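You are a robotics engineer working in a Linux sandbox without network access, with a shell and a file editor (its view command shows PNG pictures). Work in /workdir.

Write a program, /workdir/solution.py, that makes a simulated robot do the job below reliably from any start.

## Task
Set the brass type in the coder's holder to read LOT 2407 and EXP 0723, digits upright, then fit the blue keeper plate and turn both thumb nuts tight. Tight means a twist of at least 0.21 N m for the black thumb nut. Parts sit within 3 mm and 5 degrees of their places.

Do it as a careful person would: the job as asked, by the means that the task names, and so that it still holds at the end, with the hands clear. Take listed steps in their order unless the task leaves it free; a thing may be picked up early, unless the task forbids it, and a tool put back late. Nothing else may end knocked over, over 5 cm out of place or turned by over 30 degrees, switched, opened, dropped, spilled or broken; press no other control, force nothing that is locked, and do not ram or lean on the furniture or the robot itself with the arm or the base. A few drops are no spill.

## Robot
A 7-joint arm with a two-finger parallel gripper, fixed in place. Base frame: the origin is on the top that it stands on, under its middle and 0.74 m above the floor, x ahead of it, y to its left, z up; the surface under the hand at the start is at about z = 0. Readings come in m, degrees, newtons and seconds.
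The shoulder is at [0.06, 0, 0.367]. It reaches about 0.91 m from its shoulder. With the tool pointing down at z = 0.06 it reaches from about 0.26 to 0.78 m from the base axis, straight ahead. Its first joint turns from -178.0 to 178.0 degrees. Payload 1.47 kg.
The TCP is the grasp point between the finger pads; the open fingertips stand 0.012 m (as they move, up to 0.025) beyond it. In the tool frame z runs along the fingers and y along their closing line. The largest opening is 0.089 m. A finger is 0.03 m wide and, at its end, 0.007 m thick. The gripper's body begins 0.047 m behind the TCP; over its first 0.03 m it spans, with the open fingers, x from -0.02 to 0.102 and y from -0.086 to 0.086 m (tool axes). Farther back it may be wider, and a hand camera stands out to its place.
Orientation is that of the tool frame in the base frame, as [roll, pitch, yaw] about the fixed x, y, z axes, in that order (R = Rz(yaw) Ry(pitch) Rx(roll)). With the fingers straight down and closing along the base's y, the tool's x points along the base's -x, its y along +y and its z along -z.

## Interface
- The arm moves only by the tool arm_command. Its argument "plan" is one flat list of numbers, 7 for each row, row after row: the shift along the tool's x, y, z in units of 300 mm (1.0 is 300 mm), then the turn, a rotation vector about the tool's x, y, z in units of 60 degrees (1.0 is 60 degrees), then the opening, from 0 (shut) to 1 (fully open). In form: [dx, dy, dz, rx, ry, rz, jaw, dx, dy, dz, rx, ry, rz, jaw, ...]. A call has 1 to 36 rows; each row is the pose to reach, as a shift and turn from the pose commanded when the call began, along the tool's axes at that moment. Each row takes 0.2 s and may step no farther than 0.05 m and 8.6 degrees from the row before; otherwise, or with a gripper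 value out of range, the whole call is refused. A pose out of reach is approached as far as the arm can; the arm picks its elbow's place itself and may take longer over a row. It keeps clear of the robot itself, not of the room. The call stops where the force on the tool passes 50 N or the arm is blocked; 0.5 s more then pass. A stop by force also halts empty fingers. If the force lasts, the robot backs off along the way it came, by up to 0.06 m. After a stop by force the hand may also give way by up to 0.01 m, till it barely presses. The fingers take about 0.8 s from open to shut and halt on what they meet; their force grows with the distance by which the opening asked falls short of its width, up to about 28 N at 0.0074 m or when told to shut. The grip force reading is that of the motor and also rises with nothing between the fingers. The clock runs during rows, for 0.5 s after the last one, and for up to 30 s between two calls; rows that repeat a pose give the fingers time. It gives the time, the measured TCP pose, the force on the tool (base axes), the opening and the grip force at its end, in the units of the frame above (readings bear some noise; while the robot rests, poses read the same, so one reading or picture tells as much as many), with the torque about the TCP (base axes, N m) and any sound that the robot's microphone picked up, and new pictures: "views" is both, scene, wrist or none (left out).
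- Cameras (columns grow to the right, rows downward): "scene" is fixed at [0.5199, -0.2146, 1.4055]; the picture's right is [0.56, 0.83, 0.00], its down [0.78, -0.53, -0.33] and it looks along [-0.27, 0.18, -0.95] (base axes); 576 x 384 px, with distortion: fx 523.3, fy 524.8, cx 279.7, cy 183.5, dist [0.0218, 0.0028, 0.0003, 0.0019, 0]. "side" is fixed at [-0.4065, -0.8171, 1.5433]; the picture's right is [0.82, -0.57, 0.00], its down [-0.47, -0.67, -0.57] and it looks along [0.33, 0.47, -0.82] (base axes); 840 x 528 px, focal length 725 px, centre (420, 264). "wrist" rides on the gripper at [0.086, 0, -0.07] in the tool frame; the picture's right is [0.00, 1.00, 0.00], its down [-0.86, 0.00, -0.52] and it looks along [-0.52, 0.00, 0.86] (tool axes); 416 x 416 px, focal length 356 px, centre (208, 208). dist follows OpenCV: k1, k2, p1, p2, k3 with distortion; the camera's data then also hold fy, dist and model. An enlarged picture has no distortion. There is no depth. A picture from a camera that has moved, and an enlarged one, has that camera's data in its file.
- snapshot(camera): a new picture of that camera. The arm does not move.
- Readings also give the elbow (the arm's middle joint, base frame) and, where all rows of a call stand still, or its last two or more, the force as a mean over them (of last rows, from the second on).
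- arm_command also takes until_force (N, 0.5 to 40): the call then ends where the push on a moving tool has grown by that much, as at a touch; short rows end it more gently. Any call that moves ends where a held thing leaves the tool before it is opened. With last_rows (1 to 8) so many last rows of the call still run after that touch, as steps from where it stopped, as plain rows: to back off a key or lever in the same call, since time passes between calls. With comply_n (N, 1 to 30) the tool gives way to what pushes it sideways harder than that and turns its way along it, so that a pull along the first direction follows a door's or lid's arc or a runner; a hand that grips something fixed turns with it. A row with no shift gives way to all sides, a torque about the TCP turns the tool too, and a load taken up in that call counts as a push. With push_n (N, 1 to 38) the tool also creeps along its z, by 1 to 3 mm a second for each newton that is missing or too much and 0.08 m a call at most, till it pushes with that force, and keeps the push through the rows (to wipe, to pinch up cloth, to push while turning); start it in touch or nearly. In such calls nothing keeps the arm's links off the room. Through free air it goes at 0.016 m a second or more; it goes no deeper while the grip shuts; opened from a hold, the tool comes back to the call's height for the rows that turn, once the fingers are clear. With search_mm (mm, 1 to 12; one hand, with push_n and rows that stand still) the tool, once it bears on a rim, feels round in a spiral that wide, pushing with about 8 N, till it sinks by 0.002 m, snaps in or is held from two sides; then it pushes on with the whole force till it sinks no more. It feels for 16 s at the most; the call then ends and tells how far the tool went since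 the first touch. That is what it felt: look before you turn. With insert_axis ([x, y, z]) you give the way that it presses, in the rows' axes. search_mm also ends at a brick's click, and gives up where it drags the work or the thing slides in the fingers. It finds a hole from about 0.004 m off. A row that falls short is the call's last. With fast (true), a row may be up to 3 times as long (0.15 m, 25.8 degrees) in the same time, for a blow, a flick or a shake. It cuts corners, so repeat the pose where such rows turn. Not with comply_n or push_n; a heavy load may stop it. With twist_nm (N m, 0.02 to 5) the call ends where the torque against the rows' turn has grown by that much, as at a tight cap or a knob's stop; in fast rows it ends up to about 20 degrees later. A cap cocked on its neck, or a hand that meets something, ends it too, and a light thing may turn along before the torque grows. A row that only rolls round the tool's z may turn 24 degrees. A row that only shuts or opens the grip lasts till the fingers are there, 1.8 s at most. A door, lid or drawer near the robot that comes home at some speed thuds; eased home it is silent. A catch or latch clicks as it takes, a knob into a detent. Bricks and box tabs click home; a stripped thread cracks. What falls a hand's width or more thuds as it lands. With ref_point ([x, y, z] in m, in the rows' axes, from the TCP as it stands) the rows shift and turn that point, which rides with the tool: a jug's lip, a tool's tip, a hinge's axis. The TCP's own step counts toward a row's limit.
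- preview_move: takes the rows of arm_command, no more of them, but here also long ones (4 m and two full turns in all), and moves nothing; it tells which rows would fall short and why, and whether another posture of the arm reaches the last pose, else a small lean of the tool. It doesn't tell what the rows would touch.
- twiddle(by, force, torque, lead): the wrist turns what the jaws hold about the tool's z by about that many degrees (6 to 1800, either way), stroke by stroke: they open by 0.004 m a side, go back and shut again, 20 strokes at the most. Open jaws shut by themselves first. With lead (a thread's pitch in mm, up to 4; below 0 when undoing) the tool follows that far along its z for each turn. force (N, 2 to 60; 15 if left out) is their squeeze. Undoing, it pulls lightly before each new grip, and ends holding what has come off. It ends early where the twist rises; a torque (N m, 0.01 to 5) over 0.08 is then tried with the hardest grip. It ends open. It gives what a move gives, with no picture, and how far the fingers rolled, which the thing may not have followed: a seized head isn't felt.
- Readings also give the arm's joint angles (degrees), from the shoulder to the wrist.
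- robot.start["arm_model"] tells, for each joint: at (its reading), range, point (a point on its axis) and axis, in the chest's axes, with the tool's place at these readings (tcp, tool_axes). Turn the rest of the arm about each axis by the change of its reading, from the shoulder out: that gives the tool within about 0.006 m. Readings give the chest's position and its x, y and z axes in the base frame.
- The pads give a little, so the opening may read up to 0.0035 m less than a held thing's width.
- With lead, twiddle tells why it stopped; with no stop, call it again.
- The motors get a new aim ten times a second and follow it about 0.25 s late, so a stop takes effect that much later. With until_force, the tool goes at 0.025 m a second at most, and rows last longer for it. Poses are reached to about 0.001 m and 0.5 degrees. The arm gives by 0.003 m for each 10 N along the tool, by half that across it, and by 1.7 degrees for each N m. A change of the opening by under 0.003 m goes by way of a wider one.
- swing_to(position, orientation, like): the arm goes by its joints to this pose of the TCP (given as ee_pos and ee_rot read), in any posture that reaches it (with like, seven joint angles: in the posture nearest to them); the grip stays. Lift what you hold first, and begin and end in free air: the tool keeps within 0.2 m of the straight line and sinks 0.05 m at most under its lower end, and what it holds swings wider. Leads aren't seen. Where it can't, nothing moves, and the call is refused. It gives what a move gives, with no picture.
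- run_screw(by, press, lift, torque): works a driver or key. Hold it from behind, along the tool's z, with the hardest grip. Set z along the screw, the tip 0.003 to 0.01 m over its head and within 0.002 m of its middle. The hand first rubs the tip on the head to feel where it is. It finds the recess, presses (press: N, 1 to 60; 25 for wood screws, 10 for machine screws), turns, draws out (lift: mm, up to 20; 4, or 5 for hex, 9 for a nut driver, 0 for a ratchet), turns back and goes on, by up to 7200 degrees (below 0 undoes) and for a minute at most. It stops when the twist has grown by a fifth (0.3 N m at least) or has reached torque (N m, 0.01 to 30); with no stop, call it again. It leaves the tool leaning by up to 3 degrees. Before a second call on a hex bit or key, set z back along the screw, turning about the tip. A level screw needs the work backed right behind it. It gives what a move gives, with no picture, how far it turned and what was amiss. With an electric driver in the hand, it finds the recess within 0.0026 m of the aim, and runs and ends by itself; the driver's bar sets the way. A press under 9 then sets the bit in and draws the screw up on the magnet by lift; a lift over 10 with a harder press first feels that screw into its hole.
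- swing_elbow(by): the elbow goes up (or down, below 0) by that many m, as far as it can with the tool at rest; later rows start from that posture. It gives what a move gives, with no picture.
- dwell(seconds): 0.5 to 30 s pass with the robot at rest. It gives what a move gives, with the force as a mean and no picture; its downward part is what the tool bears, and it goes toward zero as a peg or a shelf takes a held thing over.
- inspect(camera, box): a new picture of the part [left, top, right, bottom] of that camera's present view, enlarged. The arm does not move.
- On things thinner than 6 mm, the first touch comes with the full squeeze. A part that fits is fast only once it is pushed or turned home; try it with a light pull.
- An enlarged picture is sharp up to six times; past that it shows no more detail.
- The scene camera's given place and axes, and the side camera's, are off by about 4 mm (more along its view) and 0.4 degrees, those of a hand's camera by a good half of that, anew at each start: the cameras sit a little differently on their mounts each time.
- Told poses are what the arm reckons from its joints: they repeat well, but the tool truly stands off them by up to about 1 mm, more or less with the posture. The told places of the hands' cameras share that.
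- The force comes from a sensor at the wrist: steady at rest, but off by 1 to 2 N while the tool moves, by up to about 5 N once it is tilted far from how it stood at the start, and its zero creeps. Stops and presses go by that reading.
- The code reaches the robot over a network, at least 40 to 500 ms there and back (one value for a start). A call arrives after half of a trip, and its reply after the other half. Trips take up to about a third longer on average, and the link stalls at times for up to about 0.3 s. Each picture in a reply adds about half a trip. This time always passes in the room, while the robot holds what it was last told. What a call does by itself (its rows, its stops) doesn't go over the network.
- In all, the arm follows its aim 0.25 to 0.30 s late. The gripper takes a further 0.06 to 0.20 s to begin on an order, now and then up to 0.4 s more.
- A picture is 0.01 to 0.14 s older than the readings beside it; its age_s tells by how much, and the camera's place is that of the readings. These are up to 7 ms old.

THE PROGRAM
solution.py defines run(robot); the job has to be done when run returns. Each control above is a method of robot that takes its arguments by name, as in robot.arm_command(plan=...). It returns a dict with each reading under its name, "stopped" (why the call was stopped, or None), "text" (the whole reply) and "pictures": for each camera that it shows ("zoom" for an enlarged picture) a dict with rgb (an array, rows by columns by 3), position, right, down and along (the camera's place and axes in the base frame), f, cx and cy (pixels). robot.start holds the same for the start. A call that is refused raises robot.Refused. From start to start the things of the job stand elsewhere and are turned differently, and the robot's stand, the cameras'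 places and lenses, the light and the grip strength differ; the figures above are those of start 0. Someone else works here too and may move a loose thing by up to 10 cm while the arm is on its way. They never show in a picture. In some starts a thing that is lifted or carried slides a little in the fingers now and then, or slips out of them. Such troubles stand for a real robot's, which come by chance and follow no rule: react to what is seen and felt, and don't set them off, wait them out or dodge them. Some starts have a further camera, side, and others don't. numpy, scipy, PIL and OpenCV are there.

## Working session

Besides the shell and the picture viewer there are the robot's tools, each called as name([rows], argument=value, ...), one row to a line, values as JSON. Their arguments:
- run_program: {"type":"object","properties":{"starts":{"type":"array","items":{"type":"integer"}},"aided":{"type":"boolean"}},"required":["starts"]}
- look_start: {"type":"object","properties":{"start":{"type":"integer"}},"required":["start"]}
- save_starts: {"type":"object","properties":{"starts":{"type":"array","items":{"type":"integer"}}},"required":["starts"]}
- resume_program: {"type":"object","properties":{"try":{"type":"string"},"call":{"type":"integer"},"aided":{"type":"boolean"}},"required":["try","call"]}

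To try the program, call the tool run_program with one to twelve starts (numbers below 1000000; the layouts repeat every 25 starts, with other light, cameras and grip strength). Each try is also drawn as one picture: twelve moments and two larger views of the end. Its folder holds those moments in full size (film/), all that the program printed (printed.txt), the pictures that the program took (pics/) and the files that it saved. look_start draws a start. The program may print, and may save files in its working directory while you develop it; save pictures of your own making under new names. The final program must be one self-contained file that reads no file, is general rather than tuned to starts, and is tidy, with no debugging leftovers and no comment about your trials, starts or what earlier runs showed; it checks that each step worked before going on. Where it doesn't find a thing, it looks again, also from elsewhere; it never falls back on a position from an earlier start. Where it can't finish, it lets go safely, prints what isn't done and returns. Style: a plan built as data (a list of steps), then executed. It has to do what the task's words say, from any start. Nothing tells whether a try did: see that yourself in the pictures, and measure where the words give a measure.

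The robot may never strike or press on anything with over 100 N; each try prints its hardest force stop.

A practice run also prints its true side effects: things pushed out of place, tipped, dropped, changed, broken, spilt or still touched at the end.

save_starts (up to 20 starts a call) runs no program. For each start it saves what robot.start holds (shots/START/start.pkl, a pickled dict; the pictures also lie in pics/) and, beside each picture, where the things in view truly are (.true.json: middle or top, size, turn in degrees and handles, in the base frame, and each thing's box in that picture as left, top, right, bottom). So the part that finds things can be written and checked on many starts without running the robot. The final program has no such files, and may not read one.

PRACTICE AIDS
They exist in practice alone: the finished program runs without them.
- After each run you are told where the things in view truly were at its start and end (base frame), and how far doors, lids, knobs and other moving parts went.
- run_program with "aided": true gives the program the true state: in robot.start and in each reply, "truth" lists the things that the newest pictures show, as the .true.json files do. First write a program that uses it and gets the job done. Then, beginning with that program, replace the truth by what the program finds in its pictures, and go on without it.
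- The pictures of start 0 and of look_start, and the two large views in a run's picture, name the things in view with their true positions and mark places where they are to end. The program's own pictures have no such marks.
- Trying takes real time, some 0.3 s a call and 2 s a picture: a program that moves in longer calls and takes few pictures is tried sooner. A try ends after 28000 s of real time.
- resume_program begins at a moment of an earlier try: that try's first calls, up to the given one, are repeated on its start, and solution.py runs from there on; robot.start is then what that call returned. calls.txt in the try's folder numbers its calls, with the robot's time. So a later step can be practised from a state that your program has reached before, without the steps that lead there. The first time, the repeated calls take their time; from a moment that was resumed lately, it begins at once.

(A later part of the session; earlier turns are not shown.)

```bash
cd /workdir; cat src/a_head.py src/b_geom.py src/c_kin.py src/d_things.py
```

```text
"""Set the type in the carton coder, fit the keeper plate and tighten both thumb nuts.

Everything is found with the wrist camera. Lengths are in metres, angles in degrees,
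and poses are 4 x 4 matrices in the base frame.
"""
import contextlib
import copy
import itertools
from collections import namedtuple
from functools import cache, cached_property

import cv2
import numpy as np
from scipy import ndimage
from scipy.optimize import least_squares
from scipy.spatial.transform import Rotation


# ------------------------------------------------------------------ geometry

UP = np.array([0.0, 0.0, 1.0])
NOTHING = np.zeros((0, 4, 4))


def pose(position=(0, 0, 0), rotation=np.eye(3)):
    result = np.eye(4)
    result[:3, :3], result[:3, 3] = rotation, position
    return result


def turn(axis, degrees):
    return pose(rotation=Rotation.from_euler(axis, degrees, degrees=True).as_matrix())


def shift(x=0.0, y=0.0, z=0.0):
    return pose((x, y, z))


def flat(x, y, z, yaw):
    return shift(x, y, z) @ turn("z", yaw)


def nudge(values):
    """A pose from a shift and a rotation vector in radians."""
    return pose(values[:3], Rotation.from_rotvec(values[3:6]).as_matrix())


def inverse(frame):
    return np.linalg.inv(frame)


def apply(frame, points):
    return np.asarray(points) @ frame[:3, :3].T + frame[:3, 3]


def unit(vectors):
    return vectors / np.maximum(np.linalg.norm(vectors, axis=-1, keepdims=True), 1e-12)


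def yaw_of(frame):
    return np.degrees(np.arctan2(frame[1, 0], frame[0, 0]))


def lean_of(frame):
    return np.degrees(np.arccos(np.clip(frame[2, 2], -1, 1)))


def wrap(degrees):
    return (degrees + 180) % 360 - 180


def apart(a, b):
    """Level distance between two poses."""
    return np.linalg.norm(a[:2, 3] - b[:2, 3])


def difference(a, b):
    """Distance and angle between two poses."""
    step = inverse(a) @ b
    return np.linalg.norm(step[:3, 3]), np.degrees(Rotation.from_matrix(step[:3, :3]).magnitude())


def nudge_toward(frame, other, length):
    """A pose shifted by a length toward another."""
    return pose(length * unit(other[:3, 3] - frame[:3, 3])) @ frame


def box(x, y, z, frame=np.eye(4)):
    """A box from its spans in a frame: its pose, with the half sizes in the last row."""
    spans = np.array([x, y, z], float)
    result = frame @ pose(spans.mean(1))
    result[3, :3] = np.abs(spans[:, 1] - spans[:, 0]) / 2
    return result


def moved(frame, boxes):
    result = np.array(boxes, float)
    result[..., :3, :] = frame[:3, :3] @ result[..., :3, :]
    result[..., :3, 3] += frame[:3, 3]
    return result


def post(radius, z, x=0.0, y=0.0):
    """An upright cylinder, as four crossed boxes."""
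    return [box((-0.96 * radius, 0.96 * radius), (-0.4 * radius, 0.4 * radius), z, flat(x, y, 0, yaw))
            for yaw in (0, 45, 90, 135)]


def corners(boxes):
    signs = np.array(list(itertools.product((-1, 1), repeat=3)))
    local = signs * boxes[..., None, 3, :3]
    return local @ np.swapaxes(boxes[..., :3, :3], -1, -2) + boxes[..., None, :3, 3]


def point_gaps(points, boxes):
    """Distance of every point from every box."""
    local = np.einsum("pbi,bij->pbj", points[:, None] - boxes[:, :3, 3], boxes[:, :3, :3])
    return np.linalg.norm(np.maximum(np.abs(local) - boxes[:, 3, :3], 0), axis=-1)


def box_gaps(first, second, enough=0.05):
    """The gap from each of the first boxes to the second set, by separating axes; below 0 they overlap."""
    result = np.full(len(first), enough)
    reach = np.linalg.norm(first[:, 3, :3], axis=1)
    i, j = np.nonzero(point_gaps(first[:, :3, 3], second) - reach[:, None] < enough)
    a, b = first[i], second[j]
    along_a, along_b = np.swapaxes(a[:, :3, :3], 1, 2), np.swapaxes(b[:, :3, :3], 1, 2)
    crossed = np.cross(along_a[:, :, None], along_b[:, None]).reshape(-1, 9, 3)
    axes = unit(np.concatenate([along_a, along_b, crossed], axis=1))
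    gaps = np.abs(np.einsum("nki,ni->nk", axes, a[:, :3, 3] - b[:, :3, 3]))
    for part in (a, b):
        gaps -= np.einsum("nkj,nj->nk", np.abs(axes @ part[:, :3, :3]), part[:, 3, :3])
    gaps[np.linalg.norm(axes, axis=2) < 0.5] = -np.inf
    np.minimum.at(result, i, gaps.max(1))
    return result


def box_gap(first, second, enough=0.05):
    return box_gaps(first, second, enough).min()


def ray_depths(origin, rays, boxes):
    """How far each ray goes, in its own lengths, till it meets one of the boxes."""
    start = np.einsum("bi,bij->bj", origin - boxes[:, :3, 3], boxes[:, :3, :3])[:, None]
    slowness = 1 / (rays @ boxes[:, :3, :3] + 1e-12)
    middle, spread = -start * slowness, boxes[:, None, 3, :3] * np.abs(slowness)
    enter, leave = (middle - spread).max(2), (middle + spread).min(2)
    return np.where((enter < leave) & (enter > 0), enter, np.inf).min(0, initial=np.inf)


def grown(boxes, by):
    result = np.array(boxes, float)
    result[..., 3, :3] += by
    return result

# ------------------------------------------------------------------ the robot's shape

FULL_OPENING = 0.089
FINGER_HALF_WIDTH = 0.015
STAND = np.array([box((-0.142, 0.142), (-0.137, 0.217), (0.068, 0.101)),
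                  box((-0.135, -0.07), (0.135, 0.2), (0.1, 1.4))] + post(0.117, (0.0, 0.07)))
COLUMN = np.array(post(0.065, (0.1, 0.42), x=0.06))


def fingertip(opening):
    """How far the fingertips stand beyond the TCP; the fingers swing on 55 mm links."""
    return np.sqrt(0.055 ** 2 - (opening / 2 - 0.009) ** 2) - 0.0301


def hand_boxes(opening):
    """The gripper and its camera in the tool frame; the first two boxes are the fingertips."""
    tip, half, wide = fingertip(opening), opening / 2, FINGER_HALF_WIDTH
    sides = [((-wide, wide), (half, half + 0.0068), (tip - 0.018, tip)),
             ((-wide, wide), (half, half + 0.012), (tip - 0.04, tip - 0.018)),
             ((-0.017, 0.017), (half, half + 0.024), (tip - 0.055, tip - 0.037)),
             ((-0.017, 0.017), (0.0, 0.053 + 0.38 * opening), (-0.1, tip - 0.054))]
    fingers = [box(x, np.multiply(y, side), z) for x, y, z in sides for side in (-1, 1)]
    return np.array(fingers + [box((-0.024, 0.024), (-0.052, 0.052), (-0.09, -0.05)),
                               box((-0.04, 0.04), (-0.058, 0.058), (-0.175, -0.085)),
                               box((-0.058, -0.03), (-0.02, 0.02), (-0.125, -0.082)),
                               box((0.03, 0.1), (-0.006, 0.006), (-0.125, -0.08)),
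                               box((0.072, 0.11), (-0.015, 0.015), (-0.102, -0.06))])


class Kinematics:
    """The arm's joints, from the model that the robot gives at the start."""

    def __init__(self, start):
        model, chest = start["arm_model"], np.array(start["chest position"])
        self.points = np.array(model["point"]) + chest
        self.axes = unit(np.array(model["axis"]))
        self.given = np.array(model["at"])
        self.low, self.high = np.array(model["range"]).T
        self.tool = pose(np.array(model["tcp"]) + chest,
                         Rotation.from_matrix(np.array(model["tool_axes"]).T).as_matrix())
        self.crosses = np.cross(np.eye(3)[None], self.axes[:, None])
        self.hub, self.shoulder = self.points[0, :2], self.points[1]

    def forward(self, joints):
        """Tool poses, joint points and joint axes for rows of joint angles."""
        angles = np.radians(np.atleast_2d(joints) - self.given)[..., None, None]
        frame = np.tile(np.eye(4), (len(angles), 1, 1))
        step, points, axes = frame.copy(), [], []
        for i, cross in enumerate(self.crosses):
            points.append(frame[:, :3, :3] @ self.points[i] + frame[:, :3, 3])
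            axes.append(frame[:, :3, :3] @ self.axes[i])
            step[:, :3, :3] = np.eye(3) + np.sin(angles[:, i]) * cross + (1 - np.cos(angles[:, i])) * (cross @ cross)
            step[:, :3, 3] = self.points[i] - step[:, :3, :3] @ self.points[i]
            frame = frame @ step
        return frame @ self.tool, np.stack(points, 1), np.stack(axes, 1)

    def solve(self, targets, seeds, rounds=15, stiff=None):
        """Joint angles for the targets near the seeds, and which of them are good.

        stiff names, for each seed, a joint that is to move as little as it can.
        """
        joints = np.array(seeds, float)
        give = np.ones_like(joints)
        if stiff is not None:
            give[np.arange(len(joints)), stiff] = 0.002
        for _ in range(rounds):
            tools, points, axes = self.forward(joints)
            twist = Rotation.from_matrix(targets[..., :3, :3] @ np.swapaxes(tools[:, :3, :3], 1, 2)).as_rotvec()
            error = np.hstack([targets[..., :3, 3] - tools[:, :3, 3], 0.3 * twist])
            slopes = np.concatenate([np.cross(axes, tools[:, None, :3, 3] - points), 0.3 * axes], axis=2)
            eased = slopes * give[..., None]
            normal = np.swapaxes(slopes, 1, 2) @ eased + (2e-5 + 0.05 * (error ** 2).sum(1))[:, None, None] * np.eye(6)
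            step = (eased @ np.linalg.solve(normal, error[..., None]))[..., 0]
            joints += np.degrees(step / np.maximum(1, np.abs(step).max(1, keepdims=True) / 0.4))
            joints[:, 1::2] = np.clip(joints[:, 1::2], [self.low[1] + 4, 32, self.low[5] + 8], self.high[1::2] - 5)
        joints[:, ::2] = wrap(joints[:, ::2])
        inside = (joints[:, ::2] > self.low[::2] + 5) & (joints[:, ::2] < self.high[::2] - 5)
        return joints, (np.linalg.norm(error, axis=1) < 3e-4) & inside.all(1)

    def postures(self, targets):
        """For each target, the postures with the elbow up that reach it, the plainest first.

        Close to its own base the arm can only work with the wrist turned aside or over.
        """
        targets = np.asarray(targets)
        shapes = [(2, [0, 15, swivel, 120, 0, 40, 0]) for swivel in (0, 20, -20)]
        shapes += [(4, [0, 20, -side * swivel, 150, -side * wrist, -15, 0])
                   for swivel, wrist in ((40, 140), (20, 110)) for side in (1, -1)]
        stiff, seeds = (np.array(part * len(targets)) for part in zip(*shapes))
        seeds, goals = seeds.astype(float), np.repeat(targets, len(shapes), axis=0)
        wrists = goals[:, :2, 3] - 0.2 * goals[:, :2, 2] - self.hub
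        seeds[:, 0] = np.degrees(np.arctan2(wrists[:, 1], wrists[:, 0])) - 0.7 * seeds[:, 2]
        roll = np.swapaxes(self.forward(seeds)[0][:, :3, :3], 1, 2) @ goals[:, :3, :3]
        seeds[:, 6] = np.degrees(np.arctan2(roll[:, 1, 0] - roll[:, 0, 1], roll[:, 0, 0] + roll[:, 1, 1]))
        joints, good = self.solve(goals, seeds, 25, stiff)
        good &= (np.abs(joints[:, 0]) < 135) & (np.abs(joints[:, 2]) < 115) & (joints[:, 1] > -40)
        good &= (stiff == 2) | (np.linalg.norm(wrists, axis=1) < 0.3)
        return [group[ok] for group, ok in zip(joints.reshape(len(targets), -1, 7), good.reshape(len(targets), -1))]

    def balls(self, joints):
        """Tool poses, and balls (middles, radii) round the elbow, the forearm and the wrist."""
        tools, points, axes = self.forward(joints)
        elbow, wrist, across, hand = points[:, 3], points[:, 5], axes[:, 5], tools[:, :3, 2]
        flange = tools[:, :3, 3] - 0.15 * hand
        middles = [points[:, 2] - 0.13 * axes[:, 2], points[:, 2], elbow, wrist - 0.27 * axes[:, 4],
                   wrist - 0.18 * axes[:, 4] - 0.02 * across, wrist - 0.08 * axes[:, 4] - 0.065 * across, wrist - 0.05 * across,
                   wrist, flange - 0.1 * hand, flange - 0.05 * hand]
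        radii = np.array([0.07, 0.085, 0.115, 0.085, 0.065, 0.06, 0.06, 0.06, 0.06, 0.052])
        return tools, np.stack(middles, 1), radii


# ------------------------------------------------------------------ the things of the job
# Each thing's frame lies in the middle of its underside, with x along the text.

WORK_RADIUS = 1.05
BLOCK_TOP, POCKET_FLOOR, POCKET_PITCH, ROW_OFFSET = 0.030, 0.014, 0.018, 0.024
STUD_OFFSET, STUD_TOP, THREAD_PITCH = 0.072, 0.0445, 0.00125
TYPE_HEIGHT, PLATE_THICKNESS, NUT_HEIGHT = 0.036, 0.006, 0.020
SHEET = turn("x", 63)
POCKETS = [shift((place - 1.5) * POCKET_PITCH, side * ROW_OFFSET, POCKET_FLOOR)
           for side in (1, -1) for place in range(4)]
BENCH = np.array([box((-2, 2), (-2, 2), (-0.5, 0))])

SHAPES = {
    "type": [box((-0.007, 0.007), (-0.01, 0.01), (0, 0.016)),
             box((-0.007, 0.007), (-0.007, 0.007), (0.016, TYPE_HEIGHT))],
    "nut": post(0.015, (0.006, NUT_HEIGHT)) + post(0.009, (0, 0.006)),
    "plate": [box((-0.088, 0.088), (-0.04, 0.04), (0, PLATE_THICKNESS)),
              box((-0.024, 0.024), (-0.006, 0.006), (PLATE_THICKNESS, 0.04))],
    "holder": [box((-0.14, 0.14), (-0.065, 0.065), (0, 0.006)), box((-0.09, 0.09), (-0.042, 0.042), (0, BLOCK_TOP))]
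    + [box((-0.004, 0.004), (-0.004, 0.004), (0, STUD_TOP), shift(x)) for x in (-STUD_OFFSET, STUD_OFFSET)]
    + [box((-0.006, 0.006), (-0.006, 0.006), (0, 0.012), shift(x, y)) for x in (-0.13, 0.13) for y in (-0.055, 0.055)],
    "tray": [box((-0.108, 0.108), (-0.088, 0.088), (0, 0.004))]
    + [box((-0.108, 0.108), (0.081, 0.088), (0, 0.014), turn("z", yaw)) for yaw in (0, 180)]
    + [box((0.101, 0.108), (-0.088, 0.088), (0, 0.014), turn("z", yaw)) for yaw in (0, 180)],
    "leaflet": [box((-0.213, 0.213), (0, 0.313), (-0.12, 0.002), SHEET)],
    "wall": [box((-2, 2), (0.385, 0.7), (0, 2))],
    "clutter": [box((-0.022, 0.022), (-0.022, 0.022), (0, TYPE_HEIGHT))],
}
BASE_BOXES = {"holder": 2, "tray": 1, "plate": 1}
RESTS = {"type": [np.eye(4), turn("x", 180), turn("y", 90), turn("y", -90), turn("x", 96), turn("x", -96)],
         "nut": [np.eye(4), turn("x", 180), turn("y", 90)], "plate": [np.eye(4)]}
SAME_WAYS = {"type": [np.eye(4)], "plate": [np.eye(4), turn("z", 180)],
             "nut": [turn("z", yaw) for yaw in range(0, 360, 20)]}


class Thing:
    """Something on the bench. One that is not sure has been seen, but not how it lies."""

    def __init__(self, kind, frame, digit=None, sure=True):
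        self.kind, self.frame, self.digit, self.sure = kind, frame, digit, sure
        self.placed = False

    @property
    def boxes(self):
        return moved(self.frame, SHAPES[self.kind if self.sure else "clutter"])

    @property
    def middle(self):
        return corners(self.boxes).mean((0, 1))

    def ways(self, frame):
        """The poses in which the thing would lie just as at the given one."""
        return [frame @ way for way in SAME_WAYS[self.kind]]


Grasp = namedtuple("Grasp", "tool width final cost")


def grasps(kind, faces, acrosses, depths, final_tilts):
    """Ways to pinch a thing, best first. Only those marked final may put it into its place.

    Each pair of faces is given by its yaw, its distance, its spans and the height to aim at.
    """
    result = []
    sides = (0, 180) if len(SAME_WAYS[kind]) == 1 else (0,)
    for (yaw, width, x, z, height), side, tilt, across, depth in itertools.product(
            faces, sides, range(-140, 141, 10), acrosses, depths):
        face = turn("z", yaw + side)
        tool = face @ shift(z=height) @ turn("x", 180) @ turn("y", tilt) @ shift(-across, 0, depth - fingertip(width))
        points = [(a, 0, b) for a in np.linspace(*x, 9) for b in np.linspace(*z, 9)]
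        local = apply(inverse(tool) @ face, points)
        covered = np.mean((np.abs(local[:, 0]) < FINGER_HALF_WIDTH) & (local[:, 2] < fingertip(width)))
        final = yaw == 0 and final_tilts[0] <= tilt <= final_tilts[1]
        if covered >= 0.4 and box_gap(moved(tool, hand_boxes(width + 0.003)), np.array(SHAPES[kind])) > 0.001:
            result.append(Grasp(tool, width, final, abs(tilt) / 40 + (tilt < 0) / 4 + abs(yaw) / 200 - covered))
    return sorted(result, key=lambda grasp: grasp.cost)


GRASPS = {
    "type": grasps("type", [(yaw, 0.014, (-0.007, 0.007), (0.018, 0.036), 0.028) for yaw in (0, 90)],
                   (-0.0075, 0, 0.0075), (0.007, 0.004, 0.001), (-10, 30)),
    "plate": grasps("plate", [(0, 0.012, (-0.015, 0.015), (0.02, 0.04), 0.03),
                              (90, 0.048, (-0.006, 0.006), (0.02, 0.04), 0.03)], (0,), (0.007, 0.003, 0.0), (-20, 40)),
    "nut": grasps("nut", [(0, 0.03, (-0.003, 0.003), (0.007, 0.019), 0.013)], (0,), (0.005, 0.002, 0.0), (0, 0)),
}
```

```bash
cd /workdir; cat src/h_arm.py src/i_cell.py
```

```text
# ------------------------------------------------------------------ moving the arm

class Setback(Exception):
    """Something did not work out; the step may be tried again."""


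class Refusal(Setback):
    """The robot would not carry out a call."""


class Arm:
    """The robot's controls, in terms of poses, with its latest readings."""

    def __init__(self, robot):
        self.robot = robot
        self.model = Kinematics(robot.start)
        self.note(robot.start)
        self.opening = min(self.width, FULL_OPENING)
        camera = robot.start["pictures"]["wrist"]
        axes = Rotation.from_matrix(np.column_stack([camera["right"], camera["down"], camera["along"]]))
        self.mount = inverse(self.tool) @ pose(camera["position"], axes.as_matrix())
        self.lens = Picture(camera, self.tool, self.mount, None)

    def note(self, reply):
        self.tool = pose(reply["ee_pos"], Rotation.from_euler("xyz", reply["ee_rot"], degrees=True).as_matrix())
        self.joints, self.width = np.array(reply["joint angles"]), reply["gripper_width"]
        self.twist = reply["torque"][2]
        return reply

    def call(self, control, **arguments):
        try:
            reply = self.note(getattr(self.robot, control)(**arguments))
        except self.robot.Refused as refusal:
            raise Refusal(f"{control} was refused: {refusal}") from refusal
        if "left the tool" in (reply["stopped"] or ""):
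            raise Setback("the held thing slipped out of the fingers")
        return reply

    def rows(self, steps, **options):
        """Run rows given as poses in the tool's present axes."""
        plan = [[*step[:3, 3] / 0.3, *Rotation.from_matrix(step[:3, :3]).as_rotvec(degrees=True) / 60,
                 self.opening / FULL_OPENING] for step in steps]
        return self.call("arm_command", plan=np.ravel(plan).tolist(), **options)

    def slide(self, goal, stride=0.02, share=1.0, **options):
        """Go straight toward a pose; tells whether nothing stopped the move."""
        step = inverse(self.tool) @ goal
        values = share * np.append(step[:3, 3], Rotation.from_matrix(step[:3, :3]).as_rotvec())
        count = np.ceil(max(np.linalg.norm(values[:3]) / stride, np.linalg.norm(values[3:]) / 0.12))
        count = int(np.clip(count, 1, 36))
        return not self.rows([nudge(values * (k + 1) / count) for k in range(count)], **options)["stopped"]

    def settle(self, goal, point=(0, 0, 0)):
        """Correct the pose till a point that rides with the tool stands right over its goal."""
        for _ in range(5):
            miss = apply(goal, point) - apply(self.tool, point)
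            if np.linalg.norm(miss[:2]) < 0.0005 and abs(miss[2]) < 0.001 and difference(goal, self.tool)[1] < 0.6:
                return
            self.slide(goal, share=0.6)

    def swing(self, goal, joints):
        orientation = Rotation.from_matrix(goal[:3, :3]).as_euler("xyz", degrees=True)
        reply = self.call("swing_to", position=goal[:3, 3].tolist(), orientation=orientation.tolist(), like=joints.tolist())
        return not reply["stopped"]

    def grip(self, opening):
        self.opening = min(opening, FULL_OPENING)
        self.rows([np.eye(4)])

    def shoot(self, screens, point=None, span=None):
        """A picture of the wrist camera, enlarged to about span round a point if one is given."""
        screens = np.concatenate([moved(self.tool, hand_boxes(self.width)[:9]), screens])
        if point is None:
            return Picture(self.robot.snapshot(camera="wrist")["pictures"]["wrist"], self.tool, self.mount, screens)
        view = self.view_from(self.tool)
        half = np.clip(span * view.scale(point) / 2, view.size.min() / 12, view.size.min() / 2)
        middle = np.clip(view.project(point), half, view.size - half)
        reply = self.robot.inspect(camera="wrist", box=np.round([*(middle - half), *(middle + half)]).astype(int).tolist())
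        return Picture(reply["pictures"]["zoom"], self.tool, self.mount, screens)

    def view_from(self, tool, screens=BENCH):
        """The camera as it would stand at a pose of the tool."""
        self.lens.tool, self.lens.mount, self.lens.screens = tool, self.mount, screens
        return self.lens

# ------------------------------------------------------------------ planning among the things

HOVER, SPARE_OPENING, TIGHT_GAP, TRAVEL_GAP = 0.07, 0.013, 0.0015, 0.018
TALLEST_THING, TALLEST_PART, STROKE = 0.32, 0.042, 120
JOINT_WEIGHTS = np.array([1, 1, 1, 1, 0.6, 0.6, 0.3])
DETOUR_MEAN, DETOUR_SPREAD = np.array([(0, -25, 0, -25, 0, 0, 0), (20, 15, 20, 15, 25, 25, 40)])
Reach = namedtuple("Reach", "frame tool hover joints awkward")
Move = namedtuple("Move", "grasp taking aside")


def raised(frame, height):
    return shift(z=height) @ frame


def swept(frames, boxes):
    return np.concatenate([moved(frame, boxes) for frame in frames])


def joint_span(a, b):
    return np.abs((a - b) * JOINT_WEIGHTS).max(-1)


class Cell:
    """What is known of the bench, and moves that keep clear of it."""

    def __init__(self, arm):
        self.arm, self.model = arm, arm.model
        self.things = []
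        self.held, self.grasp = None, None
        self.bad_postures = []
        self.random = np.random.default_rng(0)

    def all(self, *kinds):
        return [thing for thing in self.things if thing.kind in kinds]

    def loose(self, *kinds):
        return [thing for thing in self.all(*kinds) if not thing.placed and thing is not self.held]

    def boxes(self, things):
        return np.concatenate([NOTHING] + [thing.boxes for thing in things if thing is not self.held])

    @property
    def holder(self):
        return self.all("holder")[0].frame

    @property
    def screens(self):
        return np.concatenate([STAND, self.boxes(self.all("leaflet"))])

    @property
    def in_hand(self):
        """The pose of the held thing in the tool frame."""
        return inverse(self.grasp.tool)

    @property
    def load(self):
        return moved(self.in_hand, SHAPES[self.held.kind]) if self.held else NOTHING

    def furniture(self):
        return np.concatenate([grown(STAND, 0.001), COLUMN, grown(self.boxes(self.all("leaflet", "wall")), 0.006)])

    def obstacles(self, but=None):
        return np.concatenate([BENCH, self.furniture(), self.boxes(thing for thing in self.things if thing is not but)])

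    def on_bench(self, point, margin=0.0):
        local = apply(inverse(self.holder), point)
        return abs(local[0]) < 0.65 - margin and abs(local[1]) < 0.39 - margin

    def level_at(self, point, kinds=("holder", "tray", "plate")):
        """The height of the bench, or of what stands on it, under a point."""
        bases = np.concatenate([BENCH, *(thing.boxes[:BASE_BOXES[thing.kind]] for thing in self.all(*kinds)
                                         if thing is not self.held)])
        return 0.2 - ray_depths(np.append(point[:2], 0.2), -UP[None], bases)[0]

    def arm_gaps(self, joints):
        """The gap between the arm's links and the furniture, for each row of joint angles."""
        _, middles, radii = self.model.balls(joints)
        outer = np.concatenate([BENCH, self.boxes(self.all("leaflet", "wall")), STAND[1:2]])
        gaps = point_gaps(middles.reshape(-1, 3), outer).min(1).reshape(len(middles), -1) - radii
        own = point_gaps(middles[:, 5:].reshape(-1, 3), np.concatenate([STAND, COLUMN])).min(1)
        return np.minimum(gaps.min(1), (own.reshape(len(middles), -1) - radii[5:]).min(1))

    def room(self, joints, opening):
        """The gap round the arm, the hand and its load, for each row of joint angles.

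        Low down there may be things that have not been seen yet.
        """
        tools = self.model.forward(joints)[0]
        hand = swept(tools, np.concatenate([hand_boxes(opening), self.load]))
        above = corners(hand)[..., 2].min(1) - (TALLEST_PART if self.all("leaflet") else TALLEST_THING)
        gaps = np.minimum(box_gaps(hand, self.obstacles(), 0.03), np.maximum(above, above / 10))
        return np.minimum(self.arm_gaps(joints), gaps.reshape(len(tools), -1).min(1))

    def reach(self, thing, frame, grasp, obstacles, seating=False, least=TIGHT_GAP):
        """How the hand can take or leave a thing at a pose, or None.

        For seating it has to come straight down, and with a nut it needs room for a stroke.
        A reach is awkward if it begins close to the robot's stand or swings the joints far.
        """
        tool = frame @ grasp.tool
        if np.linalg.norm(apply(tool, -0.27 * UP) - self.model.shoulder) > 0.72:
            return None
        stroke = STROKE + 10 if seating and thing.kind == "nut" else 0
        hand = hand_boxes(grasp.width + SPARE_OPENING)
        hand = np.concatenate([hand_boxes(grasp.width)[:4], hand[:4], grown(hand[4:], 0.002)])
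        hand = swept([tool @ turn("z", roll) for roll in range(0, stroke + 1, 10)], hand)
        if box_gap(hand, obstacles, 0.005) < least:
            return None
        postures = [joints for joints in self.model.postures([tool])[0]
                    if self.arm_gaps(joints) > 0.003 and joints[6] + stroke < self.model.high[6] - 5]
        body = moved(frame, SHAPES[thing.kind])
        ways = [UP, -tool[:3, 2], unit(UP / 2 - tool[:3, 2] * (1, 1, 0))]
        found = []
        for way in ways[:1 if seating else 3] if postures else ():
            steps = [pose(way * length) for length in np.linspace(0.01, HOVER, 7)]
            if box_gap(swept(steps, hand), obstacles, 0.005) < least:
                continue
            if not seating and box_gap(swept(steps[2:], body), obstacles, 0.005) < least:
                continue
            joints, good = postures, True
            for step in steps[::2]:
                joints, fine = self.model.solve(step @ tool, joints, 6)
                good &= fine
            cramped = box_gap(moved(steps[-1], hand), np.concatenate([STAND, COLUMN])) < 0.018
            for low, high in zip(np.array(postures)[good], joints[good]):
                if self.arm_gaps(high) > 0.003:
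                    awkward = (cramped or joint_span(low, high) > 32) + self.failures(high)
                    found.append(Reach(frame, tool, steps[-1] @ tool, high, awkward))
                    if not awkward:
                        return found[-1]
        return min(found, key=lambda reach: reach.awkward, default=None)

    def failures(self, joints):
        """How often a move has failed in about this posture."""
        return sum(int(joint_span(joints, other) < 15) for other in self.bad_postures)

    @contextlib.contextmanager
    def trying(self, joints):
        """Remember a posture in which a move fails."""
        try:
            yield
        except Setback:
            self.bad_postures.append(joints)
            raise

    def effort(self, joints):
        """How far off a posture is; one with the wrist turned over or near its stop counts as far."""
        return joint_span(joints, self.arm.joints) + abs(joints[4]) + 30 * (abs(joints[6]) > 165)

    def reaches(self, thing, frames, grasp, **options):
        """The ways to take or leave a thing at equally good poses, the easiest first."""
        obstacles = self.obstacles(but=thing)
        found = filter(None, (self.reach(thing, frame, grasp, obstacles, **options) for frame in frames))
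        return sorted(found, key=lambda reach: (reach.awkward, self.effort(reach.joints)))

    def route(self, end):
        """Postures that lead to the given one clear of everything, from trees of moves grown at both ends."""
        ends = np.array([self.arm.joints, end])
        room = self.room(ends, self.arm.width)
        least = np.minimum(room, 0.6 * room) - 0.001

        def clear(a, b):
            joints = np.linspace(a, b, int(joint_span(a, b) / 2) + 4)
            wanted = np.minimum(TRAVEL_GAP, (least + 0.0006 * joint_span(joints[:, None], ends)).min(1))
            return all((self.room(joints[k::4], self.arm.width) > wanted[k::4]).all() for k in range(4))

        trees = [[ends[0]]], [[ends[1]]]
        for attempt in range(600):
            tree, other = trees[attempt % 2], trees[1 - attempt % 2]
            if attempt:
                aim = ends[0] + self.random.random() * (ends[1] - ends[0])
                aim += self.random.normal(DETOUR_MEAN, DETOUR_SPREAD) * self.random.uniform(0, 1.5)
                aim = np.clip(aim, self.model.low + 8, self.model.high - 8)
                path = min(tree, key=lambda path: joint_span(path[-1], aim))
                aim = path[-1] + (aim - path[-1]) * min(1, self.random.uniform(8, 40) / joint_span(path[-1], aim))
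                if not clear(path[-1], aim):
                    continue
                tree.append(path + [aim])
            rest = min(other, key=lambda path: joint_span(path[-1], tree[-1][-1]))
            if clear(tree[-1][-1], rest[-1]):
                break
        else:
            raise Setback("there is no clear way for the arm")
        path, route = (tree[-1] + rest[::-1])[::-1 if attempt % 2 else 1], []
        while len(path) > 1:
            far = next(k for k in range(len(path) - 1, 0, -1) if k == 1 or clear(path[0], path[k]))
            route += list(np.linspace(path[0], path[far], int(joint_span(path[0], path[far]) / 55) + 2)[1:])
            path = path[far:]
        return route

    def travel(self, goal, joints):
        """Swing to a pose and posture; a swing that the robot refuses is made in halves."""
        with self.trying(joints):
            route = self.route(joints)
            while route:
                try:
                    if not self.arm.swing(self.model.forward(route[0])[0][0] if route[1:] else goal, route[0]):
                        raise Setback("the arm was stopped on its way")
                    route.pop(0)
                except Refusal:
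                    if joint_span(route[0], self.arm.joints) < 6 or len(route) > 30:
                        raise
                    route.insert(0, (route[0] + self.arm.joints) / 2)

    def look_at(self, point, distances=(0.38, 0.28, 0.5), slants=(10, 25, 40, -10, -30), yaws=range(0, 360, 20)):
        """Bring the camera to a clear view of a point, slanted from upright; tells whether it could."""
        lean = np.degrees(np.arccos(self.arm.mount[2, 2]))
        views = list(itertools.product(slants, yaws))
        for distance in distances:
            aim = pose(-apply(self.arm.mount, distance * UP))
            tools = [flat(*point, yaw) @ turn("x", 180) @ turn("y", lean - slant) @ aim for slant, yaw in views]
            options = [(abs(slant) + self.effort(joints) / 4 + 50 * self.failures(joints), tool, joints)
                       for (slant, _), tool, group in zip(views, tools, self.model.postures(tools)) for joints in group]
            for _, tool, joints in sorted(options, key=lambda option: option[0]):
                view = self.arm.view_from(tool, grown(self.screens, 0.012))
                if self.room(joints, FULL_OPENING) > 0.025 and view.shows(point)[0]:
                    self.travel(tool, joints)
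                    if self.arm.opening < FULL_OPENING:
                        self.arm.grip(FULL_OPENING)
                    return True
        return False

    def free_places(self, thing, rest):
        """Poses for a thing on free, handy parts of the bench: for each of a few places, every turn."""
        radius = np.linalg.norm(corners(np.array(SHAPES[thing.kind]))[..., :2], axis=-1).max()
        ring = np.array([(*(self.model.hub + r * np.array([np.cos(a), np.sin(a)])), 0.03)
                         for r in np.arange(0.32, 0.61, 0.035) for a in np.radians(np.arange(-100, 101, 5))])
        room = point_gaps(ring, self.obstacles(but=thing)[1:]).min(1) - radius
        room = np.minimum(room, point_gaps(ring + 0.12 * UP, self.furniture()).min(1) - 0.08)
        places = [p for p, gap in zip(ring, room) if gap > 0.035 and self.on_bench(p, radius + 0.07)]
        places.sort(key=lambda place: np.linalg.norm(place - thing.middle))
        return [[resting(thing.kind, rest, (*place[:2], yaw), 0) for yaw in range(0, 360, 30)]
                for place in places[:30:6]]


class Errand:
    """The search for the moves that bring one thing to its seat."""

    def __init__(self, cell, thing, seats):
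        self.cell, self.thing, self.tolerated = cell, thing, 0
        self.finals = [grasp for grasp in GRASPS[thing.kind] if grasp.final]
        self.seatings = cache(lambda index: cell.reaches(thing, seats, self.finals[index], seating=True))

    def reaches(self, frames, grasp):
        return [reach for reach in self.cell.reaches(self.thing, frames, grasp) if reach.awkward <= self.tolerated]

    def direct_move(self, frame):
        """The best move that takes the thing with a grasp which also serves to seat it, or None."""
        best, least = None, np.inf
        for index, grasp in enumerate(self.finals if lean_of(frame) < 12 else ()):
            takings = grasp.cost < least and self.reaches(self.thing.ways(frame), grasp)
            if takings and self.seatings(index):
                taking, seating = takings[0], self.seatings(index)[0]
                turns_over = (abs(taking.joints[4]) > 70) != (abs(seating.joints[4]) > 70)
                cost = grasp.cost + 0.4 * (turns_over + seating.awkward)
                best, least = (Move(grasp, taking, None), cost) if cost < least else (best, least)
        return best

    def moves_aside(self, frame, rest):
        """Some moves that leave the thing at rest on a free place, those with the most upright hand first."""
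        def handy(tool):
            return abs(tool[2, 1]) < 0.3 and lean_of(tool) > 115

        def placeable(grasp):
            tool = resting(self.thing.kind, rest, (0, 0, 0), 0) @ grasp.tool
            return handy(tool) and box_gap(moved(tool, hand_boxes(grasp.width)), BENCH) > 0.003

        options = [(grasp, [way for way in self.thing.ways(frame) if handy(way @ grasp.tool)])
                   for grasp in GRASPS[self.thing.kind] if placeable(grasp)]
        options = sorted((option for option in options if option[1]), key=lambda option: -(
            min(lean_of(option[1][0] @ option[0].tool), lean_of(rest @ option[0].tool)) // 14))
        takings = ((grasp, taking) for grasp, ways in options for taking in self.reaches(ways, grasp)[:1])
        places = self.cell.free_places(self.thing, rest)
        for grasp, taking in itertools.islice(takings, 4):
            leavings = (reach for frames in places for reach in self.reaches(frames, grasp)[:9:2])
            yield from (Move(grasp, taking, reach.frame) for reach in itertools.islice(leavings, 6))

    def first_move(self, frame, rests):
        """The first of the fewest moves that lead from a pose to the seat by way of the given rests, or None."""
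        moves = (move for count, rest in enumerate(rests) for move in self.moves_aside(frame, rest)
                 if self.first_move(move.aside, rests[:count]))
        return self.direct_move(frame) or next(moves, None)

    def plan(self):
        """The first move of the least awkward way to the seat, or None."""
        frame = self.thing.frame
        lying = turn("y", 90) if lean_of(frame) > 135 else max(RESTS[self.thing.kind], key=lambda rest: rest[2, :3] @ frame[2, :3])
        for self.tolerated in (0, 1, np.inf) if any(map(self.seatings, range(len(self.finals)))) else ():
            move = self.first_move(frame, [np.eye(4), lying])
            if move:
                return move
        return None
```

```bash
cd /workdir; cat src/j_eyes.py
```

```text
# ------------------------------------------------------------------ looking

TOURS = [(0.26, 20), (0.36, 28), (0.3, 5)]
PATTERNS = {"holder": HOLDER_PATTERN, "leaflet": LEAFLET_PATTERN, "tray": TRAY_PATTERN, "plate": PLATE_PATTERN}
GOOD_MATCH, PLATE_LEVELS = 0.68, (0, 0.015, 0.03, 0.045)
POCKET_ROWS = np.array([box((-0.036, 0.036), (y - 0.011, y + 0.011), (0, BLOCK_TOP)) for y in (-ROW_OFFSET, ROW_OFFSET)])
ROW_NAMES = np.array([(x, side * y, BLOCK_TOP) for x in np.arange(-0.062, -0.042, 0.001)
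                      for y in (0.021, 0.024, 0.027) for side in (-1, 1)])


class Eyes:
    """Finds and measures things with the wrist camera, and keeps the cell's list of them true."""

    def __init__(self, cell):
        self.cell, self.arm = cell, cell.arm
        self.losses = []

    def shoot(self, point=None, span=None):
        return self.arm.shoot(self.cell.screens, point, span)

    def tour(self, radius, tilt):
        """Go round the base high above the bench, pausing at each view."""
        way = -1 if self.arm.tool[1, 3] > 0 else 1
        for azimuth in way * np.arange(-90, 91, 30):
            tool = (flat(*self.cell.model.hub, 0, azimuth) @ flat(radius, 0, 0.62, 194)
                    @ turn("x", 180) @ turn("y", tilt) @ pose(-self.arm.mount[:3, 3]))
            for joints in self.cell.model.postures([tool])[0][:1]:
                with contextlib.suppress(Setback):
                    self.cell.travel(tool, joints)
                    yield

    def survey(self):
        """Find the holder and all that stands round it."""
        cell, pictures = self.cell, []
        cell.things = []
        self.arm.slide(raised(self.arm.tool, max(0, 0.4 - self.arm.tool[2, 3])), stride=0.04)
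        for radius, tilt in TOURS:
            pictures += [self.shoot() for _ in self.tour(radius, tilt)]
            (match, leaflet, _), (other_match, holder, _) = (locate(pictures, PATTERNS[k]) for k in ("leaflet", "holder"))
            if min(match, other_match) > GOOD_MATCH:
                break
        else:
            raise Setback("the holder and its leaflet were not found")
        if apply(inverse(holder), leaflet[:3, 3])[1] < 0:
            holder = holder @ turn("z", 180)
        cell.things = [Thing("holder", holder), Thing("wall", holder), Thing("leaflet", leaflet)]
        self.calibrate()
        for picture in pictures:
            picture.mount = self.arm.mount
        self.update("leaflet", pictures)
        pictures = [picture.behind(cell.screens) for picture in pictures]
        for kind in ("tray", "plate"):
            self.update(kind, pictures)
        self.visit([spot for picture in pictures for _, spot in self.unexplained(picture)])
        for thing in self.unsure():
            self.study(thing)

    def calibrate(self):
        """Measure the holder, and the camera's true place on the hand, from views all round the pockets."""
        holder, pictures = self.cell.all("holder")[0], []
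        middle = apply(holder.frame, BLOCK_TOP * UP)
        views = [((0.36, 0.3), (10, 25, -10), range(0, 360, 20))]
        views += [((0.22, 0.27), (30, 15, 40), range(yaw, yaw + 70, 15)) for yaw in range(0, 360, 90)]
        for view in views:
            with contextlib.suppress(Setback):
                if self.cell.look_at(middle, *view):
                    pictures.append(self.shoot(middle, 0.14))
        if len(pictures) < 2:
            raise Setback("the holder could not be seen from close by")
        frame, share = fit_edges(pictures, "grey", POCKET_EDGES, holder.frame, (0.004, 0.004, 0.0005, 0.05, 0.05, 2),
                                 (0.005, 0.003, 0.0015, 0.0008, 0.0005), mount_leeway=(0.002,) * 3 + (0.3,) * 3)
        if share < 0.6:
            raise Setback("the pockets do not show where they should")

        def lettering(frame):
            return sum(np.nanstd(sample(p.grey, p.project(apply(frame, ROW_NAMES))[None])) for p in pictures)

        holder.frame = max(frame, frame @ turn("z", 180), key=lettering)
        self.arm.mount = pictures[0].mount

    def update(self, kind, pictures, levels=(0,)):
        """Note where the pictures show one of the large things, if they do."""
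        cell, known = self.cell, self.cell.all(kind)
        found = [locate(pictures, PATTERNS[kind], level, lambda frame: cell.on_bench(frame[:3, 3])) for level in levels]
        match, frame, _ = max(found, key=lambda result: result[0])
        if match > GOOD_MATCH and known:
            known[0].frame = frame
        elif match > GOOD_MATCH:
            cell.things.append(Thing(kind, frame))

    def unexplained(self, picture):
        """Spots on the bench that may be type or nuts and that nothing known accounts for."""
        cell = self.cell
        picture = picture.behind(grown(cell.boxes(cell.all("type", "nut")), 0.003))
        pictures = {"type": picture, "nut": picture.behind(moved(cell.holder, POCKET_ROWS))}
        return [(kind, spot) for kind in pictures for spot in spots(pictures[kind], kind) if cell.on_bench(spot)]

    def scan(self, near=None):
        """Take a close look at whatever is new in the present view, or near a point in it."""
        picture = self.shoot()
        for kind, spot in self.unexplained(picture):
            fresh = all(np.linalg.norm(thing.middle[:2] - spot[:2]) > 0.012 for thing in self.cell.all("type", "nut"))
            if fresh and picture.shows(spot, 12)[0] and (near is None or np.linalg.norm(spot - near) < 0.13):
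                self.examine(kind, spot)
        return picture

    def visit(self, places):
        """Scan each of the places from above."""
        while places:
            place = min(places, key=lambda place: np.linalg.norm(place - self.arm.tool[:3, 3]))
            places = [other for other in places if np.linalg.norm(other - place) > 0.01]
            with contextlib.suppress(Setback):
                if self.cell.look_at(place):
                    picture = self.scan()
                    places = [other for other in places if not picture.shows(other, 30, grown(picture.screens, 0.01))[0]]

    def circle(self, place):
        """Go round a place, pausing at a close view from each of three sides."""
        for yaw in (0, 120, 240):
            with contextlib.suppress(Setback):
                if self.cell.look_at(place, (0.22, 0.28, 0.36), (25, 40, 10), range(yaw, yaw + 100, 20)):
                    yield

    def standing_type(self, picture, point):
        """The type near a point that stands upright, on something or in a pocket, and whose label can be read."""
        found = []
        for digit, frame in read_labels(picture, point + 0.018 * UP, [UP], (0.003, 0.003, 0.03, 6, 6, 10)):
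            label = apply(frame, TYPE_HEIGHT * UP)
            floors = [self.cell.level_at(label)]
            floors += [POCKET_FLOOR for pocket in POCKETS if apart(self.cell.holder @ pocket, frame) < 0.007]
            floor = min(floors, key=lambda floor: abs(floor - frame[2, 3]))
            if abs(floor - frame[2, 3]) < 0.01 and lean_of(frame) < 6:
                frame = flat(*picture.on_plane(picture.project(label), (floor + TYPE_HEIGHT) * UP)[:2], floor, yaw_of(frame))
                found.append(Thing("type", frame, digit))
        return [thing for thing in found if apart(thing.frame, pose(point)) < 0.022]

    def standing_nut(self, picture, point):
        """The nut near a point, if it stands with its black face up."""
        frame, share = fit_nut(picture, pose(point - 0.018 * UP), (0.003, 0.003, 0.0005, 0.1, 0.1, 0.1))
        return [Thing("nut", frame)] if share > 0.7 else []

    def outline(self, pictures, kind, point):
        """The outline of a piece of type or a nut at a point, with its known neighbours left out."""
        cell = self.cell
        others = [thing for thing in cell.all(kind) if thing.placed or apart(pose(thing.middle), pose(point)) > 0.016]
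        screens = np.concatenate([cell.boxes(others), moved(cell.holder, POCKET_ROWS) if kind == "nut" else NOTHING])
        return Outline([picture.behind(screens) for picture in pictures], kind, point)

    def examine(self, kind, point, picture=None):
        """Look closely for a piece of type or a nut at a point; notes and returns what is there."""
        cell, level = self.cell, self.cell.level_at(point)
        picture, point = picture or self.shoot(point, 0.075), np.append(point[:2], level + 0.018)
        placed = [thing for thing in cell.all(kind) if thing.placed]
        seen = (self.standing_type if kind == "type" else self.standing_nut)(picture, point)
        seen = [thing for thing in seen if all(apart(thing.frame, other.frame) > 0.007 for other in placed)]
        if not seen:
            frame, overlap = self.outline([picture], kind, point - 0.008 * UP).fit(level)
            if overlap > (0.3 if kind == "type" else 0.6):
                seen = [Thing(kind, shift(*Thing(kind, frame).middle[:2], level), sure=False)]
        covered = [point[:2]] + [thing.middle[:2] for thing in seen]
        for old in cell.loose(kind):
            if np.linalg.norm(covered - old.middle[:2], axis=1).min() < 0.012:
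                cell.things.remove(old)
        cell.things += seen
        return min(seen, key=lambda thing: np.linalg.norm(thing.middle - point), default=None)

    def unsure(self):
        """The things of which it is not known how they lie, as long as they stay so."""
        return (thing for thing in self.cell.loose("type", "nut") if thing in self.cell.things and not thing.sure)

    def study(self, thing):
        """Look at a thing from three sides to tell how it lies."""
        pictures = []
        for _ in self.circle(thing.middle):
            pictures.append(self.shoot(thing.middle, 0.085))
            thing = self.examine(thing.kind, thing.middle, pictures[-1])
            if not thing or thing.sure:
                return
        if pictures:
            outline = self.outline(pictures, thing.kind, thing.middle - 0.008 * UP)
            frame, overlap = outline.fit(thing.frame[2, 3])
            leaning, more = outline.refine(frame, Outline.STEPS)
            frame, overlap = (leaning, more) if more > overlap + 0.04 else (frame, overlap)
            if overlap > 0.62 and lean_of(frame) > 2:
                thing.frame, thing.sure = frame, True
        if thing.kind == "nut" and not thing.sure:
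            self.cell.things.remove(thing)

    def confirm(self, thing):
        """From close above a loose thing: the thing as it lies now, or None if it has gone."""
        found, fit = thing, 1.0
        if thing.kind == "plate":
            thing.frame, fit = fit_plate(self.shoot(), thing.frame, (0.008, 0.008, 0.006, 4, 4, 3), (0.012, 0.008, 0.004, 0.002, 0.001))
        elif lean_of(thing.frame) > 2:
            outline = self.outline([self.shoot(thing.middle, 0.085)], thing.kind, thing.middle)
            thing.frame, fit = outline.refine(thing.frame, Outline.LEVEL_STEPS)
        else:
            found = self.examine(thing.kind, thing.middle)
        if not found or not found.sure or fit < 0.6:
            self.lose(thing, thing.middle)
            return None
        self.scan(near=found.middle)
        return found if found in self.cell.things else None

    def lose(self, thing, place):
        self.cell.things = [other for other in self.cell.things if other is not thing]
        self.losses.append(np.append(place[:2], 0.018))

    def review(self, place, **view):
        """Look afresh at everything loose round a place."""
        cell = self.cell
        with contextlib.suppress(Setback):
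            if cell.look_at(place, **view):
                picture = self.shoot()
                self.update("tray", [picture])
                if not any(thing.placed for thing in cell.all("plate")):
                    self.update("plate", [picture], PLATE_LEVELS)
                for thing in cell.loose("type", "nut"):
                    if thing in cell.things and np.linalg.norm(thing.middle - place) < 0.12 and picture.shows(thing.middle, 20)[0]:
                        self.examine(thing.kind, thing.middle)
                self.scan()
        for thing in self.unsure():
            self.study(thing)

    def search(self):
        """Look ever more widely for something that is missing, pausing after each look."""
        places, self.losses = self.losses, []
        for place in places:
            self.review(place)
        yield
        for yaw, place in itertools.product((0, 120, 240), places):
            self.review(place, slants=(30, 45, 15), yaws=range(yaw, yaw + 120, 20))
            yield
        for radius, tilt in TOURS:
            for _ in self.tour(radius, tilt):
                picture = self.shoot()
                if not self.cell.all("plate"):
                    self.update("plate", [picture], PLATE_LEVELS)
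                for kind, spot in self.unexplained(picture):
                    self.examine(kind, spot)
                for thing in self.unsure():
                    self.study(thing)
                yield

    def find(self, kind, digit):
        """A loose thing of this kind and digit, or fallen type that may be it; what lies on the holder comes first."""
        def rank(thing):
            return self.cell.level_at(thing.middle, ["holder"]) < 0.003, lean_of(thing.frame) > 2, apart(thing.frame, self.cell.holder)

        for _ in self.search():
            things = [thing for thing in self.cell.loose(kind) if thing.sure and thing.digit in (digit, None)]
            if things:
                return min(things, key=rank)
        raise Setback(f"no loose {kind} {digit or ''} was found")

    def measure(self, kind, frame, slack=1.0):
        """The true pose of a thing that should be near a pose, in the hand or in its seat, and its digit.

        slack is how far it may lean across the fingers, in degrees.
        """
        cell = self.cell
        if kind == "type":
            picture, leeway = self.shoot(apply(frame, 0.022 * UP), 0.065), (0.003, 0.003, 0.003, slack, 6, 5)
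            labels = read_labels(picture, apply(frame, TYPE_HEIGHT * UP), [frame[:3, 2]], leeway)
            digit, found = min(labels, key=lambda item: apart(item[1], frame), default=(None, None))
            if not labels or apart(found, frame) > 0.012:
                return None, None
            return fit_type(picture, found, leeway, cell.boxes(cell.all("holder"))), digit
        if kind == "plate":
            hiding = grown(cell.boxes(cell.all("type")), 0.001)
            found, share = fit_plate(self.shoot(), frame, (0.004, 0.004, 0.004, 3, 3, 3), (0.006, 0.003, 0.0015, 0.001), hiding)
        else:
            found, share = fit_nut(self.shoot(apply(frame, NUT_HEIGHT * UP), 0.06), frame, (0.003, 0.003, 0.003, 4, 4, 0.1))
        return found if share > 0.6 else None, None

    def measure_holder(self):
        """Correct the holder's pose for the way that the arm stands now, from its empty pockets."""
        cell, holder = self.cell, self.cell.all("holder")[0]
        filled = [thing for thing in cell.all("type") if thing.placed]
        edges = np.vstack([edges for pocket, edges in zip(POCKETS, np.split(POCKET_EDGES, len(POCKETS)))
                           if all(apart(holder.frame @ pocket, thing.frame) > 0.005 for thing in filled)])
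        hiding = grown(np.concatenate([cell.boxes(filled), moved(self.arm.tool, cell.load)]), 0.001)
        picture = self.shoot(apply(holder.frame, edges[:, :3]).mean(0), 0.03 + np.ptp(edges[:, :2], axis=0).max())
        frame, share = fit_edges([picture], "grey", edges, holder.frame, (0.001, 0.001, 0.0003, 0.02, 0.02, 0.1),
                                 (0.0012, 0.0006, 0.0004), hiding)
        if share > 0.6:
            self.move_holder(frame)

    def move_holder(self, frame):
        change = frame @ inverse(self.cell.holder)
        for thing in self.cell.things:
            if thing.placed or thing.kind == "holder":
                thing.frame = change @ thing.frame
```

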